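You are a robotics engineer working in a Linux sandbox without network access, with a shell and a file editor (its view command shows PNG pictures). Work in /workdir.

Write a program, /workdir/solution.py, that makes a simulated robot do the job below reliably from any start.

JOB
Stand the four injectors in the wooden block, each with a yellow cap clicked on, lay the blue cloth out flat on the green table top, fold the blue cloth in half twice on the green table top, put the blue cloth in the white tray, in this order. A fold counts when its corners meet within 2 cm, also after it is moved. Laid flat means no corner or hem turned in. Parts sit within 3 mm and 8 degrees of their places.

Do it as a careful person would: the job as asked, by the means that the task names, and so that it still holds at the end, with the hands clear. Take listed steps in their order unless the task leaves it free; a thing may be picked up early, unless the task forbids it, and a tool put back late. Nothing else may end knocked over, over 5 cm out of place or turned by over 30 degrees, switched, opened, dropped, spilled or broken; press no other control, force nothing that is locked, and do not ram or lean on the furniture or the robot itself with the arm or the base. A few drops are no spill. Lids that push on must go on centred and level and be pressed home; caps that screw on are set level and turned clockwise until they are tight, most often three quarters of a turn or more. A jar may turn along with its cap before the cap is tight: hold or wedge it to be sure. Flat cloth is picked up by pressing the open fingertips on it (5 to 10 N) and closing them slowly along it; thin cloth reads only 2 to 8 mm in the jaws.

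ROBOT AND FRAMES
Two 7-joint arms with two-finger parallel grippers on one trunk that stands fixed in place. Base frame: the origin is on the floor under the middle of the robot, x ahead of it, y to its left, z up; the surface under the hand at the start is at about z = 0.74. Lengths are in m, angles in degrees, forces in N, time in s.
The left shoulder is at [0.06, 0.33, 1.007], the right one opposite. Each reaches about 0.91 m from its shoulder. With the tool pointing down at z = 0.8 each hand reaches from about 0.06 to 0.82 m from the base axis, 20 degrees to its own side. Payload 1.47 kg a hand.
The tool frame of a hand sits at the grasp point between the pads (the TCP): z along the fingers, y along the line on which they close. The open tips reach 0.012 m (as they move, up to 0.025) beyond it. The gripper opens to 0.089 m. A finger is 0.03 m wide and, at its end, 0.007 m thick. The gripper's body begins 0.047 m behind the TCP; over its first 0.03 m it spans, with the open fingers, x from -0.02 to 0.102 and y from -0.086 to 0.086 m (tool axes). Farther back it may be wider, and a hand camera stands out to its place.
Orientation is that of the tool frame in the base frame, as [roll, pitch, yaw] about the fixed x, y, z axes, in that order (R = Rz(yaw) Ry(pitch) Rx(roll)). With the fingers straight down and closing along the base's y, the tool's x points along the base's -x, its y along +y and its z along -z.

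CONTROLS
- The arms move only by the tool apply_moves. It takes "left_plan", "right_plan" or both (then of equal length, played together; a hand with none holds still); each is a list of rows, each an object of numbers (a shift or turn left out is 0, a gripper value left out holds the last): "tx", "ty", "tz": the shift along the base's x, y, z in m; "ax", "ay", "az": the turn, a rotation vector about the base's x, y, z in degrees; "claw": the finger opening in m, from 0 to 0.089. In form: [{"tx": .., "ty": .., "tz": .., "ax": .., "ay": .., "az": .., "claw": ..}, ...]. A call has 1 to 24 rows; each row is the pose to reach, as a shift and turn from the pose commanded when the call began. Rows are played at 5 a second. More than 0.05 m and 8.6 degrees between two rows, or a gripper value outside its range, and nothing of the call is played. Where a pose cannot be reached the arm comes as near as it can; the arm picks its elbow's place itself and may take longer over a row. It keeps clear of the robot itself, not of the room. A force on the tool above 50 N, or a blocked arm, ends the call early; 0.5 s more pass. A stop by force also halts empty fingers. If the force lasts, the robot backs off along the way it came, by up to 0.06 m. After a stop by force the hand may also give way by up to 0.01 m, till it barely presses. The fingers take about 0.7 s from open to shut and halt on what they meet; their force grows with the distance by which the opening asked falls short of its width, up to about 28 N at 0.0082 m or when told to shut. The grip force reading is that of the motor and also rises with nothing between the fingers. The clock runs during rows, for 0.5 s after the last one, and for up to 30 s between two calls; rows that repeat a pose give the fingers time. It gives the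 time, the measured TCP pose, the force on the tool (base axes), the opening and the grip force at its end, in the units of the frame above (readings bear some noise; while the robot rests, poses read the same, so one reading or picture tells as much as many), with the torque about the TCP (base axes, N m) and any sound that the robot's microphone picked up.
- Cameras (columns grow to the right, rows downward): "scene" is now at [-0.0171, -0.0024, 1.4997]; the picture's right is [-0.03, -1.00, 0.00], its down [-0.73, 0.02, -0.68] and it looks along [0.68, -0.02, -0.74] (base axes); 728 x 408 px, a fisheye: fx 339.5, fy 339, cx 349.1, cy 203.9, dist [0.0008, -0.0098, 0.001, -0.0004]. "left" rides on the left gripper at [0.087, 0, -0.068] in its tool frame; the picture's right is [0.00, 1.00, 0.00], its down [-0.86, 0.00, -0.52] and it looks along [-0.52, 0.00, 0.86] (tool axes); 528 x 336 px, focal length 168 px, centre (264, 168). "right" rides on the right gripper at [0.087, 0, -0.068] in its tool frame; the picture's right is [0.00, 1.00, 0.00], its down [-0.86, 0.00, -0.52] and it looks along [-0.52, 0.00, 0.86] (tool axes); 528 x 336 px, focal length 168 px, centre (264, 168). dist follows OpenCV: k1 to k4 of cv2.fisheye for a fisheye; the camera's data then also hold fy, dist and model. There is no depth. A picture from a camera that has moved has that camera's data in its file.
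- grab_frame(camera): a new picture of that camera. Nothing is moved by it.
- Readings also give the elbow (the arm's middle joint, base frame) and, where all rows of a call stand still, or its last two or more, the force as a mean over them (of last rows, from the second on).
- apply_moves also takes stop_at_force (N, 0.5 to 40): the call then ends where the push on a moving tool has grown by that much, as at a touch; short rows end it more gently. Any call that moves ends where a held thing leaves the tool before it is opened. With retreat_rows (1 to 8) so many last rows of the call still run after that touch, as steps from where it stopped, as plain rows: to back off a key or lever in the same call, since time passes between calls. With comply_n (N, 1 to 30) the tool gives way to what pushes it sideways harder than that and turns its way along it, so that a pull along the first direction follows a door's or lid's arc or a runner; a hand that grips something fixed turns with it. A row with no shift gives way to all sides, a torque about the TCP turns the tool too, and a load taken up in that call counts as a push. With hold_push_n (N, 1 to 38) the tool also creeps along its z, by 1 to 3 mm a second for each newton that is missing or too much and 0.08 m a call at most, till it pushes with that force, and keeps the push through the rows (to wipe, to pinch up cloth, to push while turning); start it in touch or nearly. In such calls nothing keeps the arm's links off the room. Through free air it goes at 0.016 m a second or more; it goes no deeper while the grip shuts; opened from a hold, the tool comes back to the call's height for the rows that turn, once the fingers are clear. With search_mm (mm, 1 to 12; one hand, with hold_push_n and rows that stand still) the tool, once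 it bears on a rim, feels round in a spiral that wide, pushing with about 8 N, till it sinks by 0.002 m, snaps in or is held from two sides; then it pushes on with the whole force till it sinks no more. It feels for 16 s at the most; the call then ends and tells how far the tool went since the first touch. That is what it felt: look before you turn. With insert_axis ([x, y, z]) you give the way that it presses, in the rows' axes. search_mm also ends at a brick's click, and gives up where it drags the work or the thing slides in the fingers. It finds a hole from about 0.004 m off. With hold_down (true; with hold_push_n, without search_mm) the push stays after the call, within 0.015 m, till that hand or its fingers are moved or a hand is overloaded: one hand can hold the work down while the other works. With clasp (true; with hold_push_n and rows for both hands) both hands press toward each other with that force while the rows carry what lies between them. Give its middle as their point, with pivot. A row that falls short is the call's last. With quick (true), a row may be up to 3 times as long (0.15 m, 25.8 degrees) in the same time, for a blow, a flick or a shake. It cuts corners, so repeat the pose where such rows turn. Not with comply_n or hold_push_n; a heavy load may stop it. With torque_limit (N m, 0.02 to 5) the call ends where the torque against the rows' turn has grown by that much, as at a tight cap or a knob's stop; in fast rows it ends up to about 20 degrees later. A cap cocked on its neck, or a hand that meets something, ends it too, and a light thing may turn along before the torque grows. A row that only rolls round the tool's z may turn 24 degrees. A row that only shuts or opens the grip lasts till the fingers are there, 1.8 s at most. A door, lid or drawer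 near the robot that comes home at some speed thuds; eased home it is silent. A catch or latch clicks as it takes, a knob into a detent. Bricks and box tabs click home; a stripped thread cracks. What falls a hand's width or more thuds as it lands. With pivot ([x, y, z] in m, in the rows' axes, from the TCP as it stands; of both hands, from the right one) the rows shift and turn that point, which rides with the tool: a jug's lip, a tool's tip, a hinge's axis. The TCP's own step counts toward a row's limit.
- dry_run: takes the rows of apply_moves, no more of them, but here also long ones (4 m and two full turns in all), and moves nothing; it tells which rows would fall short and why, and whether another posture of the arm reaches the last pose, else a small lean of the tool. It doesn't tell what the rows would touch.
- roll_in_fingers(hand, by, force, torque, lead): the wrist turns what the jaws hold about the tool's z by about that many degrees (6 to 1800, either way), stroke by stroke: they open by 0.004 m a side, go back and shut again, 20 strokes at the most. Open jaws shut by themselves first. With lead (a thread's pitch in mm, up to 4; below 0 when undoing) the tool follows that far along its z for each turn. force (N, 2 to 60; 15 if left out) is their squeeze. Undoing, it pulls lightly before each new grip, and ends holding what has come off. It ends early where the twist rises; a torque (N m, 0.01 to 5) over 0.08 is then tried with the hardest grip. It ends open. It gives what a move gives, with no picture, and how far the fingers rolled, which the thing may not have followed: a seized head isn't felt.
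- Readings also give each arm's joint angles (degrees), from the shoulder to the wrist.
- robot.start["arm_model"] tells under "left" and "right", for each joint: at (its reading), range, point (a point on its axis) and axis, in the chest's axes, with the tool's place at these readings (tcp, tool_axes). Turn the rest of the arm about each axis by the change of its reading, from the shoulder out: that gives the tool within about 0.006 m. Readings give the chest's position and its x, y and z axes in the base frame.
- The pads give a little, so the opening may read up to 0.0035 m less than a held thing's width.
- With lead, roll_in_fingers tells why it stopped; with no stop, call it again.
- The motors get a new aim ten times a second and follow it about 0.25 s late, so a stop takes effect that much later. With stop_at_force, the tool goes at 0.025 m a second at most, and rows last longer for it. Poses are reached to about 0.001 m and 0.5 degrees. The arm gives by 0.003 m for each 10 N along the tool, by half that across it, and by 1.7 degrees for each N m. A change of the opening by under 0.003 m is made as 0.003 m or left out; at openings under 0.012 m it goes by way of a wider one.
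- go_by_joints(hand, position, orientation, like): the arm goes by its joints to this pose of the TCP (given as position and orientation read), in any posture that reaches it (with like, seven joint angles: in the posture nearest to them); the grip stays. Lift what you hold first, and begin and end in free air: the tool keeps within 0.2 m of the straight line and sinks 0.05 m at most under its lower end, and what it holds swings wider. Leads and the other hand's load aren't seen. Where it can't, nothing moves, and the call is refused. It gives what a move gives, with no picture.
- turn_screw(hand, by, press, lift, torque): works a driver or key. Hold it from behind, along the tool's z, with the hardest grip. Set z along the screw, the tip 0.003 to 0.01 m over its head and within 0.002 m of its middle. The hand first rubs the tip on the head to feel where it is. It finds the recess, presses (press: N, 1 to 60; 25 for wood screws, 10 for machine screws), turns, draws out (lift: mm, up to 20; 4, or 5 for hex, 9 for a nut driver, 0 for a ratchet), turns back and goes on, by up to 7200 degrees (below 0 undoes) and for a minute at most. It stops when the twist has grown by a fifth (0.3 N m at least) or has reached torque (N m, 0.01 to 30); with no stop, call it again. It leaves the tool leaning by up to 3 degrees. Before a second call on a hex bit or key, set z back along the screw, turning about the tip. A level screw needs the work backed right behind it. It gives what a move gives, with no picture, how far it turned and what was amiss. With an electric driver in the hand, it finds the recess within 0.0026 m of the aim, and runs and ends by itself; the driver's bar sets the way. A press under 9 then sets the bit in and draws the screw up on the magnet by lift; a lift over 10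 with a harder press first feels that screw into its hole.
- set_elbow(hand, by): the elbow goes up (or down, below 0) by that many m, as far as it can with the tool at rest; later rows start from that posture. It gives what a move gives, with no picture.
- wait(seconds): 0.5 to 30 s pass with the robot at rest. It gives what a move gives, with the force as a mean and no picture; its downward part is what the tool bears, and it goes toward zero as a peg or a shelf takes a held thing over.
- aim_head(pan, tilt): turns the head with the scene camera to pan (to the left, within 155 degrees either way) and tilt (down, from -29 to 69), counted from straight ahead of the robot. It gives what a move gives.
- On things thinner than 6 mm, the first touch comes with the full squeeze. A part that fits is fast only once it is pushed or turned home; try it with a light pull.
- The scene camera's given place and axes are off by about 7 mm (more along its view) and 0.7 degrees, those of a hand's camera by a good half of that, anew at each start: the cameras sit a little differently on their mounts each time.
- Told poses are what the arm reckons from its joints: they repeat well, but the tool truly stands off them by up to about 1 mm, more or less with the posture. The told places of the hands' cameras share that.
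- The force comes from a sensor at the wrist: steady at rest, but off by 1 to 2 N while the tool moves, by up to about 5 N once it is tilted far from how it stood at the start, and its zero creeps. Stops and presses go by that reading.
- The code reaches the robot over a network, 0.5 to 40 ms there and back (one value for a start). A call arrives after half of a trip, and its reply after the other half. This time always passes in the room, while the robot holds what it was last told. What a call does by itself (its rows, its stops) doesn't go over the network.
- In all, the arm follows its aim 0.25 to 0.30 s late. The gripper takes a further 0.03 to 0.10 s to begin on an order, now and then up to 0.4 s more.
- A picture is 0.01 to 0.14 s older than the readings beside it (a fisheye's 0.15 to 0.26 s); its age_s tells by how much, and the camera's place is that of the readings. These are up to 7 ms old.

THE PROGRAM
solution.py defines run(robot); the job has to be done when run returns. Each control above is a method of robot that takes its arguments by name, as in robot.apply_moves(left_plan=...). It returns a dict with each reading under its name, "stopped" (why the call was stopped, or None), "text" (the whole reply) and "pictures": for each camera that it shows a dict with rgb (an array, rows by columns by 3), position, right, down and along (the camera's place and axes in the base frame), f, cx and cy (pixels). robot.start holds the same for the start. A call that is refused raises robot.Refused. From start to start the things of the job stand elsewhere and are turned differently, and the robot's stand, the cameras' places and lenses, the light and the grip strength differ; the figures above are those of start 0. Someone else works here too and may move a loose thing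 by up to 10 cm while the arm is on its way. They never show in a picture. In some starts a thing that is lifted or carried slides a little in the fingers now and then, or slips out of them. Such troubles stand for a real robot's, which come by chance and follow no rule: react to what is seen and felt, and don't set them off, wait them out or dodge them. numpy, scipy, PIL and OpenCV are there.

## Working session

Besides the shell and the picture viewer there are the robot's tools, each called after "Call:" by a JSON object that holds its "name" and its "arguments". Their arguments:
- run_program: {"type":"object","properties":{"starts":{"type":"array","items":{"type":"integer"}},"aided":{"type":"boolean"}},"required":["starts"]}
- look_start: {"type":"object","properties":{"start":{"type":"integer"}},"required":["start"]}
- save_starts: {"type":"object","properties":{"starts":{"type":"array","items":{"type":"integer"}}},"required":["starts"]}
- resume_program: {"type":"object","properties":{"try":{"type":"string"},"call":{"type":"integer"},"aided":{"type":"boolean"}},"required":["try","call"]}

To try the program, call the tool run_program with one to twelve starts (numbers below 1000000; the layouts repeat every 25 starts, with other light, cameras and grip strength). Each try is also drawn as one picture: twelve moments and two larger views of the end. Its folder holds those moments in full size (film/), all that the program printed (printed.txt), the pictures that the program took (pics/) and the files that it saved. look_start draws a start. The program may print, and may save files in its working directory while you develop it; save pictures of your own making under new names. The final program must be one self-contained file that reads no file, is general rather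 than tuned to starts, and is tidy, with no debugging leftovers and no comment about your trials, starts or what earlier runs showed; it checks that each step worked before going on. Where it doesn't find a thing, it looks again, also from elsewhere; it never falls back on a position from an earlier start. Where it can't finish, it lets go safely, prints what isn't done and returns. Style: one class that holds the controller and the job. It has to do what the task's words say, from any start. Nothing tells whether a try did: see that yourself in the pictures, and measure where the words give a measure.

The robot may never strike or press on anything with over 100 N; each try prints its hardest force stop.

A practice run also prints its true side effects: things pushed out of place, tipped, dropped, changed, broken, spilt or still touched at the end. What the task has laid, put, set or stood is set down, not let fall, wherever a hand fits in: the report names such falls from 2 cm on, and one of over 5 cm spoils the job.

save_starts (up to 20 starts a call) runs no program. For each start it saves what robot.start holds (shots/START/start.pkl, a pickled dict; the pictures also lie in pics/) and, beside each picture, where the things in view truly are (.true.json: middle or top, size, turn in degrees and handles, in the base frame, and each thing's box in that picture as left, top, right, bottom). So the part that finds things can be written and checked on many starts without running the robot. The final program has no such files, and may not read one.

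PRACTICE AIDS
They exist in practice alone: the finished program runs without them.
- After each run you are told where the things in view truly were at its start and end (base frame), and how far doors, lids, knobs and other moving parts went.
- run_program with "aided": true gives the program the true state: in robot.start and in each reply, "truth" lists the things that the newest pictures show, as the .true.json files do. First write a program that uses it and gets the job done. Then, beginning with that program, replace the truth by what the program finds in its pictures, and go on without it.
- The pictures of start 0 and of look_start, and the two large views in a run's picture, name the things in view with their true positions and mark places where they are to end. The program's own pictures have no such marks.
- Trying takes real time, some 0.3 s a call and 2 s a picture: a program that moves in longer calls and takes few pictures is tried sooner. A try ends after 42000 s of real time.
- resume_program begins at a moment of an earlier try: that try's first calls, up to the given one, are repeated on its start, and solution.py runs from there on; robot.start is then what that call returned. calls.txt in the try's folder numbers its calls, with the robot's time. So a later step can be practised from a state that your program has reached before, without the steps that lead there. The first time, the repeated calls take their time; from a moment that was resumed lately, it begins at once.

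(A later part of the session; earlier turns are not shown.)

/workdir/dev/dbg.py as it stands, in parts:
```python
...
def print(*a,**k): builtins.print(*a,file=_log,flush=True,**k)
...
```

Call:
{"name": "run_program", "arguments": {"starts": [15,16,17,18,19,20,21,22,23,24], "aided": false}}

```text
start 15: the program ran to its end; ended at 2813 s after 1290 calls; force stops 0; side effects: none; picture: runs/159_start15/film.png
truly, at the start (base frame, m): tested injector middle [0.67, 0.444, 0.802], turned -90.0 degrees; tested injector middle [0.67, 0.398, 0.802], turned -90.0 degrees; tested injector middle [0.628, 0.305, 0.782], turned -59.0 degrees; tested injector middle [0.713, 0.233, 0.753], turned -137.0 degrees; yellow dust cap middle [0.448, 0.37, 0.759], turned -34.0 degrees; yellow dust cap middle [0.435, 0.265, 0.747], turned 128.0 degrees; yellow dust cap middle [0.631, 0.455, 0.759], turned 116.0 degrees; yellow dust cap middle [0.499, 0.405, 0.759], turned 114.0 degrees; blue cloth middle [0.535, -0.267, 0.76], its own corners [[0.646, -0.255, 0.741], [0.575, -0.32, 0.741], [0.464, -0.282, 0.741], [0.597, -0.199, 0.763]], 24% lying open; green table top top [0.77, 0.19, 0.74], turned -90.0 degrees; cloth tray top [0.877, 0.303, 0.744], turned -93.0 degrees; carrying block middle [0.57, 0.375, 0.777], turned -91.0 degrees; injector board middle [0.58, 0.375, 0.77], turned -90.0 degrees; orange t-shirt middle [0.563, 0.655, 0.783], its own corners (two of the hem, then the upper outer ends) [[0.444, 0.655, 0.749], [0.602, 0.671, 0.745], [0.464, 0.54, 0.756], [0.485, 0.736, 0.749]], the middle of its top edge [0.691, 0.584, 0.746], 14% lying open; laundry tray middle [0.57, 0.647, 0.762], turned -90.0 degrees; red peg middle [0.785, -0.155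, 0.746], turned -4.0 degrees
truly, at the end (base frame, m): tested injector middle [0.573, 0.444, 0.804], turned -125.0 degrees; tested injector middle [0.572, 0.398, 0.804], turned -12.0 degrees; tested injector middle [0.571, 0.353, 0.804], turned -105.0 degrees; tested injector middle [0.57, 0.306, 0.804], turned -70.0 degrees; yellow dust cap middle [0.572, 0.398, 0.845], turned -50.0 degrees; yellow dust cap middle [0.571, 0.353, 0.845], turned -4.0 degrees; blue cloth middle [0.856, 0.299, 0.75], its own corners [[0.762, 0.257, 0.745], [0.769, 0.244, 0.745], [0.767, 0.244, 0.751], [0.774, 0.243, 0.76]], 25% lying open; green table top top [0.77, 0.19, 0.74], turned -90.0 degrees; cloth tray top [0.877, 0.303, 0.744], turned -93.0 degrees; carrying block middle [0.572, 0.375, 0.777], turned -91.0 degrees; injector board middle [0.58, 0.375, 0.77], turned -90.0 degrees; orange t-shirt middle [0.563, 0.655, 0.783], its own corners (two of the hem, then the upper outer ends) [[0.444, 0.655, 0.749], [0.602, 0.671, 0.745], [0.464, 0.54, 0.756], [0.485, 0.736, 0.749]], the middle of its top edge [0.691, 0.584, 0.746], 14% lying open; laundry tray middle [0.57, 0.647, 0.762], turned -90.0 degrees
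Done: stand the injectors in the block with their caps clicked on; lay the blue cloth out flat; fold it in half twice; put it in the white tray.

start 16: the program ran to its end; ended at 1843 s after 869 calls; force stops 0; side effects: none; picture: runs/159_start16/film.png
truly, at the start (base frame, m): tested injector middle [0.307, 0.414, 0.765], turned -166.0 degrees; tested injector middle [0.52, 0.348, 0.802], turned -90.0 degrees; tested injector middle [0.356, 0.249, 0.765], turned -107.0 degrees; tested injector middle [0.52, 0.256, 0.802], turned -90.0 degrees; yellow dust cap middle [0.483, 0.421, 0.759], turned -131.0 degrees; yellow dust cap middle [0.341, 0.317, 0.759], turned 48.0 degrees; yellow dust cap middle [0.482, 0.383, 0.759], turned -63.0 degrees; yellow dust cap middle [0.303, 0.296, 0.759], turned -19.0 degrees; blue cloth middle [0.406, -0.353, 0.763], its own corners [[0.504, -0.326, 0.765], [0.443, -0.417, 0.741], [0.344, -0.347, 0.741], [0.426, -0.272, 0.741]], 20% lying open; green table top top [0.62, 0.14, 0.74], turned -90.0 degrees; cloth tray top [0.734, 0.211, 0.744], turned -108.0 degrees; carrying block middle [0.422, 0.325, 0.777], turned -90.0 degrees; injector board middle [0.43, 0.325, 0.77], turned -90.0 degrees; red peg middle [0.635, -0.205, 0.746], turned -4.0 degrees
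truly, at the end (base frame, m): tested injector middle [0.421, 0.256, 0.804], turned 136.0 degrees; tested injector middle [0.424, 0.394, 0.804], turned -76.0 degrees; tested injector middle [0.422, 0.303, 0.804], turned 91.0 degrees; tested injector middle [0.423, 0.349, 0.804], turned -124.0 degrees; blue cloth middle [0.721, 0.215, 0.749], its own corners [[0.627, 0.168, 0.76], [0.629, 0.166, 0.745], [0.629, 0.169, 0.746], [0.626, 0.171, 0.749]], 25% lying open; green table top top [0.62, 0.14, 0.74], turned -90.0 degrees; cloth tray top [0.734, 0.211, 0.744], turned -108.0 degrees; carrying block middle [0.422, 0.325, 0.777], turned -91.0 degrees; orange t-shirt middle [0.413, 0.605, 0.783], its own corners (two of the hem, then the upper outer ends) [[0.294, 0.605, 0.749], [0.452, 0.621, 0.745], [0.314, 0.49, 0.756], [0.335, 0.686, 0.749]], the middle of its top edge [0.541, 0.534, 0.746], 14% lying open; injector board middle [0.43, 0.325, 0.77], turned -90.0 degrees; laundry tray middle [0.42, 0.597, 0.762], turned -90.0 degrees
Done: stand the injectors in the block with their caps clicked on; lay the blue cloth out flat; fold it in half twice; put it in the white tray.

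start 17: the program ran to its end; ended at 4510 s after 1996 calls; force stops 0; side effects: none; picture: runs/159_start17/film.png
truly, at the start (base frame, m): tested injector middle [0.57, 0.294, 0.802], turned -90.0 degrees; tested injector middle [0.57, 0.248, 0.802], turned -90.0 degrees; tested injector middle [0.57, 0.202, 0.802], turned -90.0 degrees; tested injector middle [0.528, 0.256, 0.765], turned 95.0 degrees; yellow dust cap middle [0.375, 0.318, 0.759], turned 11.0 degrees; yellow dust cap middle [0.367, 0.082, 0.747], turned -13.0 degrees; yellow dust cap middle [0.566, 0.08, 0.747], turned 144.0 degrees; yellow dust cap middle [0.347, 0.252, 0.759], turned -19.0 degrees; blue cloth middle [0.437, -0.484, 0.763], its own corners [[0.527, -0.428, 0.741], [0.483, -0.536, 0.741], [0.387, -0.487, 0.741], [0.478, -0.394, 0.744]], 22% lying open; green table top top [0.67, 0.04, 0.74], turned -90.0 degrees; cloth tray top [0.764, 0.182, 0.744], turned -100.0 degrees; carrying block middle [0.472, 0.225, 0.777], turned -90.0 degrees; injector board middle [0.48, 0.225, 0.77], turned -90.0 degrees; red peg middle [0.685, -0.305, 0.746], turned -4.0 degrees; orange t-shirt middle [0.463, 0.505, 0.783], its own corners (two of the hem, then the upper outer ends) [[0.344, 0.505, 0.749], [0.502, 0.521, 0.745], [0.364, 0.39, 0.756], [0.385, 0.586, 0.749]], the middle of its top edge [0.591, 0.434, 0.746], 14% lying open; white tray middle [0.764, 0.182, 0.751], turned -100.0 degrees
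truly, at the end (base frame, m): tested injector middle [0.474, 0.294, 0.804], turned -44.0 degrees; tested injector middle [0.474, 0.248, 0.804], turned -89.0 degrees; tested injector middle [0.474, 0.202, 0.804], turned -92.0 degrees; tested injector middle [0.474, 0.156, 0.804], turned 103.0 degrees; blue cloth middle [0.748, 0.171, 0.752], its own corners [[0.665, 0.102, 0.745], [0.668, 0.108, 0.747], [0.665, 0.105, 0.747], [0.688, 0.11, 0.745]], 25% lying open; green table top top [0.67, 0.04, 0.74], turned -90.0 degrees; cloth tray top [0.764, 0.182, 0.744], turned -100.0 degrees; orange t-shirt middle [0.463, 0.505, 0.783], its own corners (two of the hem, then the upper outer ends) [[0.344, 0.505, 0.749], [0.502, 0.521, 0.745], [0.364, 0.39, 0.756], [0.385, 0.586, 0.749]], the middle of its top edge [0.591, 0.434, 0.746], 14% lying open; laundry tray middle [0.47, 0.497, 0.762], turned -90.0 degrees; carrying block middle [0.474, 0.225, 0.777], turned -90.0 degrees; injector board middle [0.48, 0.225, 0.77], turned -90.0 degrees
Done: stand the injectors in the block with their caps clicked on; lay the blue cloth out flat; fold it in half twice; put it in the white tray.

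start 18: the program ran to its end; ended at 1242 s after 619 calls; force stops 0; side effects: none; picture: runs/159_start18/film.png
truly, at the start (base frame, m): tested injector middle [0.482, 0.404, 0.764], turned -4.0 degrees; tested injector middle [0.52, 0.348, 0.802], turned -90.0 degrees; tested injector middle [0.351, 0.279, 0.765], turned 116.0 degrees; tested injector middle [0.294, 0.332, 0.763], turned 37.0 degrees; yellow dust cap middle [0.479, 0.332, 0.759], turned -125.0 degrees; yellow dust cap middle [0.51, 0.189, 0.747], turned -176.0 degrees; yellow dust cap middle [0.311, 0.395, 0.759], turned 147.0 degrees; yellow dust cap middle [0.339, 0.355, 0.759], turned -19.0 degrees; blue cloth middle [0.406, -0.295, 0.758], its own corners [[0.519, -0.241, 0.741], [0.48, -0.333, 0.741], [0.316, -0.336, 0.741], [0.388, -0.217, 0.774]], 26% lying open; green table top top [0.62, 0.14, 0.74], turned -90.0 degrees; cloth tray top [0.72, 0.264, 0.744], turned -89.0 degrees; carrying block middle [0.422, 0.325, 0.777], turned -90.0 degrees; injector board middle [0.43, 0.325, 0.77], turned -90.0 degrees; red peg middle [0.635, -0.205, 0.746], turned -4.0 degrees
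truly, at the end (base frame, m): tested injector middle [0.423, 0.306, 0.804], turned 108.0 degrees; tested injector middle [0.424, 0.397, 0.804], turned -77.0 degrees; tested injector middle [0.43, -0.007, 0.753], turned 138.0 degrees; tested injector middle [0.424, 0.352, 0.804], turned 87.0 degrees; yellow dust cap middle [0.444, 0.131, 0.747], turned -156.0 degrees; yellow dust cap middle [0.51, 0.189, 0.747], turned -176.0 degrees; yellow dust cap middle [0.505, 0.07, 0.747], turned -109.0 degrees; blue cloth middle [0.406, -0.295, 0.758], its own corners [[0.519, -0.241, 0.741], [0.48, -0.333, 0.741], [0.316, -0.336, 0.741], [0.388, -0.217, 0.774]], 26% lying open; green table top top [0.62, 0.14, 0.74], turned -90.0 degrees; cloth tray top [0.72, 0.264, 0.744], turned -89.0 degrees; carrying block middle [0.424, 0.329, 0.777], turned -90.0 degrees; orange t-shirt middle [0.411, 0.613, 0.783], its own corners (two of the hem, then the upper outer ends) [[0.293, 0.613, 0.749], [0.45, 0.629, 0.745], [0.313, 0.497, 0.756], [0.333, 0.694, 0.749]], the middle of its top edge [0.54, 0.542, 0.746], 14% lying open; injector board middle [0.43, 0.325, 0.77], turned -90.0 degrees; laundry tray middle [0.419, 0.604, 0.762], turned -90.0 degrees
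Stopped, as not all four injectors stand in the block with their caps clicked on. Not done: stand the injectors in the block with their caps clicked on; lay the blue cloth out flat; fold it in half twice; put it in the white tray.

start 19: the program ran to its end; ended at 4386 s after 1975 calls; force stops 0; side effects: none; picture: runs/159_start19/film.png
truly, at the start (base frame, m): tested injector middle [0.264, 0.386, 0.765], turned 0.0 degrees; tested injector middle [0.47, 0.398, 0.802], turned -90.0 degrees; tested injector middle [0.47, 0.352, 0.802], turned -90.0 degrees; tested injector middle [0.47, 0.306, 0.802], turned -90.0 degrees; yellow dust cap middle [0.256, 0.238, 0.747], turned -76.0 degrees; yellow dust cap middle [0.305, 0.348, 0.759], turned 160.0 degrees; yellow dust cap middle [0.288, 0.239, 0.747], turned -155.0 degrees; yellow dust cap middle [0.284, 0.434, 0.759], turned -99.0 degrees; blue cloth middle [0.359, -0.25, 0.76], its own corners [[0.474, -0.234, 0.748], [0.407, -0.297, 0.741], [0.292, -0.257, 0.741], [0.403, -0.195, 0.768]], 24% lying open; green table top top [0.57, 0.19, 0.74], turned -90.0 degrees; cloth tray top [0.659, 0.349, 0.744], turned -91.0 degrees; carrying block middle [0.372, 0.375, 0.777], turned -90.0 degrees; injector board middle [0.38, 0.375, 0.77], turned -90.0 degrees; white tray middle [0.659, 0.349, 0.751], turned -91.0 degrees; red peg middle [0.585, -0.155, 0.746], turned -4.0 degrees; yellow peg middle [0.585, -0.205, 0.746], turned 5.0 degrees
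truly, at the end (base frame, m): tested injector middle [0.374, 0.31, 0.804], turned 59.0 degrees; tested injector middle [0.375, 0.447, 0.804], turned -122.0 degrees; tested injector middle [0.375, 0.402, 0.804], turned -68.0 degrees; tested injector middle [0.374, 0.355, 0.804], turned 4.0 degrees; yellow dust cap middle [0.374, 0.31, 0.845], turned -11.0 degrees; yellow dust cap middle [0.375, 0.447, 0.845], turned 176.0 degrees; yellow dust cap middle [0.374, 0.355, 0.845], turned 136.0 degrees; yellow dust cap middle [0.375, 0.402, 0.845], turned 109.0 degrees; blue cloth middle [0.644, 0.346, 0.75], its own corners [[0.563, 0.278, 0.745], [0.566, 0.276, 0.745], [0.572, 0.273, 0.746], [0.574, 0.276, 0.751]], 26% lying open; green table top top [0.57, 0.19, 0.74], turned -90.0 degrees; cloth tray top [0.659, 0.349, 0.744], turned -91.0 degrees; carrying block middle [0.374, 0.379, 0.777], turned -90.0 degrees; injector board middle [0.38, 0.375, 0.77], turned -90.0 degrees; orange t-shirt middle [0.363, 0.655, 0.783], its own corners (two of the hem, then the upper outer ends) [[0.244, 0.655, 0.749], [0.402, 0.671, 0.745], [0.264, 0.539, 0.756], [0.286, 0.736, 0.749]], the middle of its top edge [0.491, 0.584, 0.746], 14% lying open; laundry tray middle [0.37, 0.647, 0.762], turned -90.0 degrees
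Done: stand the injectors in the block with their caps clicked on; lay the blue cloth out flat; fold it in half twice; put it in the white tray.

start 20: the program ran to its end; ended at 4251 s after 2447 calls; force stops 0; side effects: none; picture: runs/159_start20/film.png
truly, at the start (base frame, m): tested injector middle [0.688, 0.438, 0.752], turned -89.0 degrees; tested injector middle [0.491, 0.281, 0.765], turned -77.0 degrees; tested injector middle [0.67, 0.302, 0.802], turned -90.0 degrees; tested injector middle [0.682, 0.216, 0.785], turned 68.0 degrees; yellow dust cap middle [0.64, 0.354, 0.759], turned -96.0 degrees; yellow dust cap middle [0.513, 0.418, 0.759], turned 103.0 degrees; yellow dust cap middle [0.521, 0.324, 0.759], turned -22.0 degrees; blue cloth middle [0.542, -0.297, 0.76], its own corners [[0.654, -0.28, 0.741], [0.581, -0.359, 0.741], [0.49, -0.297, 0.741], [0.586, -0.234, 0.746]], 26% lying open; green table top top [0.77, 0.14, 0.74], turned -90.0 degrees; cloth tray top [0.877, 0.292, 0.744], turned -95.0 degrees; orange t-shirt middle [0.563, 0.608, 0.783], its own corners (two of the hem, then the upper outer ends) [[0.444, 0.607, 0.749], [0.602, 0.624, 0.745], [0.465, 0.491, 0.756], [0.484, 0.688, 0.749]], the middle of its top edge [0.692, 0.538, 0.746], 14% lying open; laundry tray middle [0.57, 0.6, 0.762], turned -89.0 degrees; red peg middle [0.785, -0.205, 0.746], turned -4.0 degrees
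truly, at the end (base frame, m): tested injector middle [0.688, 0.437, 0.752], turned -90.0 degrees; tested injector middle [0.572, 0.303, 0.804], turned 131.0 degrees; tested injector middle [0.573, 0.348, 0.804], turned -44.0 degrees; tested injector middle [0.571, 0.395, 0.804], turned -29.0 degrees; yellow dust cap middle [0.513, 0.418, 0.759], turned 103.0 degrees; yellow dust cap middle [0.52, 0.324, 0.759], turned -22.0 degrees; blue cloth middle [0.542, -0.297, 0.76], its own corners [[0.654, -0.28, 0.741], [0.581, -0.359, 0.741], [0.49, -0.297, 0.741], [0.586, -0.234, 0.746]], 26% lying open; green table top top [0.77, 0.14, 0.74], turned -90.0 degrees; cloth tray top [0.877, 0.292, 0.744], turned -95.0 degrees; carrying block middle [0.573, 0.325, 0.777], turned -89.0 degrees; orange t-shirt middle [0.563, 0.608, 0.783], its own corners (two of the hem, then the upper outer ends) [[0.444, 0.607, 0.749], [0.602, 0.624, 0.745], [0.465, 0.491, 0.756], [0.484, 0.688, 0.749]], the middle of its top edge [0.692, 0.538, 0.746], 14% lying open; injector board middle [0.579, 0.325, 0.77], turned -90.0 degrees; laundry tray middle [0.57, 0.6, 0.762], turned -89.0 degrees
Stopped, as not all four injectors stand in the block with their caps clicked on. Not done: stand the injectors in the block with their caps clicked on; lay the blue cloth out flat; fold it in half twice; put it in the white tray.

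start 21: the program ran to its end; ended at 1692 s after 812 calls; force stops 0; side effects: none; picture: runs/159_start21/film.png
truly, at the start (base frame, m): tested injector middle [0.57, 0.394, 0.802], turned -90.0 degrees; tested injector middle [0.57, 0.348, 0.802], turned -90.0 degrees; tested injector middle [0.57, 0.302, 0.802], turned -90.0 degrees; tested injector middle [0.57, 0.256, 0.802], turned -90.0 degrees; yellow dust cap middle [0.412, 0.356, 0.759], turned 149.0 degrees; yellow dust cap middle [0.418, 0.417, 0.759], turned 21.0 degrees; yellow dust cap middle [0.339, 0.215, 0.747], turned 142.0 degrees; yellow dust cap middle [0.373, 0.292, 0.759], turned 165.0 degrees; blue cloth middle [0.471, -0.356, 0.759], its own corners [[0.568, -0.301, 0.741], [0.53, -0.385, 0.741], [0.383, -0.387, 0.741], [0.478, -0.283, 0.75]], 24% lying open; green table top top [0.67, 0.14, 0.74], turned -90.0 degrees; cloth tray top [0.778, 0.251, 0.744], turned -87.0 degrees; carrying block middle [0.472, 0.325, 0.777], turned -90.0 degrees; injector board middle [0.48, 0.325, 0.77], turned -90.0 degrees
truly, at the end (base frame, m): tested injector middle [0.474, 0.394, 0.804], turned -122.0 degrees; tested injector middle [0.474, 0.347, 0.804], turned -62.0 degrees; tested injector middle [0.474, 0.301, 0.804], turned -87.0 degrees; tested injector middle [0.474, 0.255, 0.804], turned -124.0 degrees; blue cloth middle [0.76, 0.235, 0.749], its own corners [[0.691, 0.156, 0.75], [0.697, 0.151, 0.745], [0.693, 0.157, 0.747], [0.693, 0.157, 0.749]], 25% lying open; green table top top [0.67, 0.14, 0.74], turned -90.0 degrees; cloth tray top [0.778, 0.251, 0.744], turned -87.0 degrees; carrying block middle [0.474, 0.325, 0.777], turned -90.0 degrees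; orange t-shirt middle [0.463, 0.605, 0.783], its own corners (two of the hem, then the upper outer ends) [[0.344, 0.605, 0.749], [0.502, 0.621, 0.745], [0.364, 0.489, 0.756], [0.386, 0.686, 0.749]], the middle of its top edge [0.591, 0.534, 0.746], 14% lying open; injector board middle [0.48, 0.325, 0.77], turned -90.0 degrees; laundry tray middle [0.47, 0.597, 0.762], turned -90.0 degrees
Done: stand the injectors in the block with their caps clicked on; lay the blue cloth out flat; fold it in half twice; put it in the white tray.

start 22: the program ran to its end; ended at 2390 s after 1132 calls; force stops 0; side effects: none; picture: runs/159_start22/film.png
truly, at the start (base frame, m): tested injector middle [0.57, 0.444, 0.802], turned -90.0 degrees; tested injector middle [0.416, 0.391, 0.765], turned 71.0 degrees; tested injector middle [0.57, 0.352, 0.802], turned -90.0 degrees; tested injector middle [0.559, 0.271, 0.785], turned 125.0 degrees; yellow dust cap middle [0.381, 0.301, 0.759], turned 99.0 degrees; yellow dust cap middle [0.336, 0.363, 0.747], turned 149.0 degrees; yellow dust cap middle [0.385, 0.352, 0.759], turned -90.0 degrees; yellow dust cap middle [0.526, 0.38, 0.759], turned 42.0 degrees; blue cloth middle [0.446, -0.315, 0.76], its own corners [[0.548, -0.247, 0.741], [0.501, -0.353, 0.741], [0.358, -0.32, 0.741], [0.474, -0.23, 0.749]], 23% lying open; green table top top [0.67, 0.19, 0.74], turned -90.0 degrees; cloth tray top [0.772, 0.311, 0.744], turned -80.0 degrees; carrying block middle [0.472, 0.375, 0.777], turned -90.0 degrees; injector board middle [0.48, 0.375, 0.77], turned -90.0 degrees; orange t-shirt middle [0.463, 0.655, 0.783], its own corners (two of the hem, then the upper outer ends) [[0.344, 0.655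, 0.749], [0.502, 0.671, 0.745], [0.364, 0.54, 0.756], [0.385, 0.736, 0.749]], the middle of its top edge [0.591, 0.584, 0.746], 14% lying open; laundry tray middle [0.47, 0.647, 0.762], turned -90.0 degrees; white tray middle [0.772, 0.311, 0.751], turned -80.0 degrees
truly, at the end (base frame, m): tested injector middle [0.474, 0.396, 0.804], turned -58.0 degrees; tested injector middle [0.473, 0.304, 0.804], turned 139.0 degrees; tested injector middle [0.474, 0.351, 0.804], turned -26.0 degrees; tested injector middle [0.474, 0.442, 0.804], turned 63.0 degrees; blue cloth middle [0.763, 0.296, 0.752], its own corners [[0.697, 0.215, 0.755], [0.721, 0.213, 0.746], [0.703, 0.209, 0.745], [0.703, 0.209, 0.747]], 25% lying open; green table top top [0.67, 0.19, 0.74], turned -90.0 degrees; cloth tray top [0.772, 0.311, 0.744], turned -80.0 degrees; carrying block middle [0.474, 0.373, 0.777], turned -90.0 degrees; injector board middle [0.48, 0.375, 0.77], turned -90.0 degrees; orange t-shirt middle [0.463, 0.655, 0.783], its own corners (two of the hem, then the upper outer ends) [[0.344, 0.655, 0.749], [0.502, 0.671, 0.745], [0.364, 0.54, 0.756], [0.385, 0.736, 0.749]], the middle of its top edge [0.591, 0.584, 0.746], 14% lying open; laundry tray middle [0.47, 0.647, 0.762], turned -90.0 degrees
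Done: stand the injectors in the block with their caps clicked on; lay the blue cloth out flat; fold it in half twice; put it in the white tray.

start 23: the program ran to its end; ended at 719 s after 400 calls; force stops 0; side effects: none; picture: runs/159_start23/film.png
truly, at the start (base frame, m): tested injector middle [0.673, 0.488, 0.752], turned 93.0 degrees; tested injector middle [0.67, 0.398, 0.802], turned -90.0 degrees; tested injector middle [0.628, 0.354, 0.782], turned -111.0 degrees; tested injector middle [0.67, 0.306, 0.802], turned -90.0 degrees; yellow dust cap middle [0.436, 0.453, 0.747], turned 36.0 degrees; yellow dust cap middle [0.456, 0.395, 0.759], turned -13.0 degrees; yellow dust cap middle [0.47, 0.238, 0.747], turned -47.0 degrees; yellow dust cap middle [0.436, 0.349, 0.747], turned 95.0 degrees; blue cloth middle [0.549, -0.276, 0.761], its own corners [[0.657, -0.266, 0.756], [0.579, -0.327, 0.741], [0.514, -0.271, 0.741], [0.571, -0.188, 0.751]], 23% lying open; green table top top [0.77, 0.19, 0.74], turned -90.0 degrees; cloth tray top [0.841, 0.375, 0.744], turned -90.0 degrees; orange t-shirt middle [0.562, 0.658, 0.783], its own corners (two of the hem, then the upper outer ends) [[0.444, 0.657, 0.749], [0.601, 0.675, 0.745], [0.465, 0.542, 0.756], [0.484, 0.739, 0.749]], the middle of its top edge [0.692, 0.588, 0.746], 14% lying open; laundry tray middle [0.57, 0.65, 0.762], turned -89.0 degrees
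truly, at the end (base frame, m): tested injector middle [0.673, 0.488, 0.752], turned 93.0 degrees; tested injector middle [0.57, 0.444, 0.804], turned -75.0 degrees; tested injector middle [0.569, 0.352, 0.804], turned -170.0 degrees; tested injector middle [0.569, 0.397, 0.804], turned -45.0 degrees; blue cloth middle [0.549, -0.276, 0.761], its own corners [[0.657, -0.266, 0.756], [0.579, -0.327, 0.741], [0.514, -0.271, 0.741], [0.571, -0.188, 0.751]], 23% lying open; green table top top [0.77, 0.19, 0.74], turned -90.0 degrees; cloth tray top [0.841, 0.375, 0.744], turned -90.0 degrees; carrying block middle [0.569, 0.375, 0.777], turned -91.0 degrees; injector board middle [0.58, 0.375, 0.77], turned -90.0 degrees; orange t-shirt middle [0.562, 0.665, 0.783], its own corners (two of the hem, then the upper outer ends) [[0.444, 0.664, 0.749], [0.601, 0.681, 0.745], [0.465, 0.549, 0.756], [0.485, 0.745, 0.749]], the middle of its top edge [0.692, 0.594, 0.746], 14% lying open; laundry tray middle [0.569, 0.656, 0.762], turned -90.0 degrees
Stopped, as not all four injectors stand in the block with their caps clicked on. Not done: stand the injectors in the block with their caps clicked on; lay the blue cloth out flat; fold it in half twice; put it in the white tray.

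start 24: the program ran to its end; ended at 1710 s after 885 calls; force stops 0; side effects: none; picture: runs/159_start24/film.png
truly, at the start (base frame, m): tested injector middle [0.67, 0.444, 0.802], turned -90.0 degrees; tested injector middle [0.67, 0.398, 0.802], turned -90.0 degrees; tested injector middle [0.67, 0.352, 0.802], turned -90.0 degrees; tested injector middle [0.67, 0.306, 0.802], turned -90.0 degrees; yellow dust cap middle [0.491, 0.254, 0.749], turned -2.0 degrees; yellow dust cap middle [0.488, 0.309, 0.759], turned -141.0 degrees; yellow dust cap middle [0.627, 0.229, 0.749], turned 40.0 degrees; yellow dust cap middle [0.45, 0.391, 0.759], turned 90.0 degrees; blue cloth middle [0.537, -0.314, 0.762], its own corners [[0.632, -0.259, 0.741], [0.576, -0.355, 0.741], [0.475, -0.307, 0.781], [0.529, -0.214, 0.746]], 21% lying open; green table top top [0.77, 0.19, 0.74], turned -90.0 degrees; cloth tray top [0.861, 0.347, 0.744], turned -99.0 degrees; carrying block middle [0.572, 0.375, 0.777], turned -90.0 degrees; injector board middle [0.58, 0.375, 0.77], turned -90.0 degrees
truly, at the end (base frame, m): tested injector middle [0.575, 0.444, 0.804], turned -121.0 degrees; tested injector middle [0.574, 0.398, 0.804], turned -92.0 degrees; tested injector middle [0.575, 0.352, 0.804], turned -90.0 degrees; tested injector middle [0.575, 0.306, 0.804], turned -135.0 degrees; yellow dust cap middle [0.575, 0.306, 0.845], turned 119.0 degrees; blue cloth middle [0.837, 0.331, 0.749], its own corners [[0.749, 0.268, 0.745], [0.75, 0.271, 0.748], [0.752, 0.274, 0.753], [0.753, 0.275, 0.755]], 26% lying open; green table top top [0.77, 0.19, 0.74], turned -90.0 degrees; cloth tray top [0.861, 0.347, 0.744], turned -99.0 degrees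; carrying block middle [0.575, 0.375, 0.777], turned -90.0 degrees; injector board middle [0.581, 0.375, 0.77], turned -90.0 degrees; orange t-shirt middle [0.563, 0.655, 0.783], its own corners (two of the hem, then the upper outer ends) [[0.444, 0.655, 0.749], [0.602, 0.671, 0.745], [0.464, 0.539, 0.756], [0.486, 0.736, 0.749]], the middle of its top edge [0.691, 0.584, 0.746], 14% lying open; laundry tray middle [0.57, 0.647, 0.762], turned -90.0 degrees
Done: stand the injectors in the block with their caps clicked on; lay the blue cloth out flat; fold it in half twice; put it in the white tray.
```

```bash
cd /workdir; python3 - <<'E'
import numpy as np
C={15:[[0.762, 0.257, 0.745], [0.769, 0.244, 0.745], [0.767, 0.244, 0.751], [0.774, 0.243, 0.76]],
16:[[0.627, 0.168, 0.76], [0.629, 0.166, 0.745], [0.629, 0.169, 0.746], [0.626, 0.171, 0.749]],
17:[[0.665, 0.102, 0.745], [0.668, 0.108, 0.747], [0.665, 0.105, 0.747], [0.688, 0.11, 0.745]],
19:[[0.563, 0.278, 0.745], [0.566, 0.276, 0.745], [0.572, 0.273, 0.746], [0.574, 0.276, 0.751]],
21:[[0.691, 0.156, 0.75], [0.697, 0.151, 0.745], [0.693, 0.157, 0.747], [0.693, 0.157, 0.749]],
22:[[0.697, 0.215, 0.755], [0.721, 0.213, 0.746], [0.703, 0.209, 0.745], [0.703, 0.209, 0.747]],
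24:[[0.749, 0.268, 0.745], [0.75, 0.271, 0.748], [0.752, 0.274, 0.753], [0.753, 0.275, 0.755]]}
for k,c in C.items():
    c=np.array(c); d=np.linalg.norm(c[:,None]-c,axis=2); d2=np.linalg.norm(c[:,None,:2]-c[:,:2],axis=2); print(k,'S3 %.1f S2 %.1f'%(d.max()*1000,d2.max()*1000))
E
ls runs/159_start18; for s in 15 16 17 18 19 20 21 22 23 24; do echo $s $(ls runs/159_start$s/pics | wc -l) $(stat -c %y runs/159_start$s/film.png | cut -c12-19); done; ls runs/159_start18/pics | tail -4; df -h /workdir | tail -1
```

```text
15 S3 23.8 S2 18.4
16 S3 15.3 S2 5.8
17 S3 24.4 S2 24.4
19 S3 12.7 S2 11.2
21 S3 9.3 S2 7.8
22 S3 25.7 S2 24.1
24 S3 12.8 S2 8.1
calls.txt
film
film.png
pics
printed.txt
solution.py
15 432 00:00:00
16 328 00:00:00
17 652 00:00:00
18 326 00:00:00
19 648 00:00:00
20 1430 00:00:00
21 300 00:00:00
22 412 00:00:00
23 210 00:00:00
24 354 00:00:00
667_left.json
667_left.png
670_left.json
670_left.png
/dev/vda        252G  9.4G   72G  12% /
```

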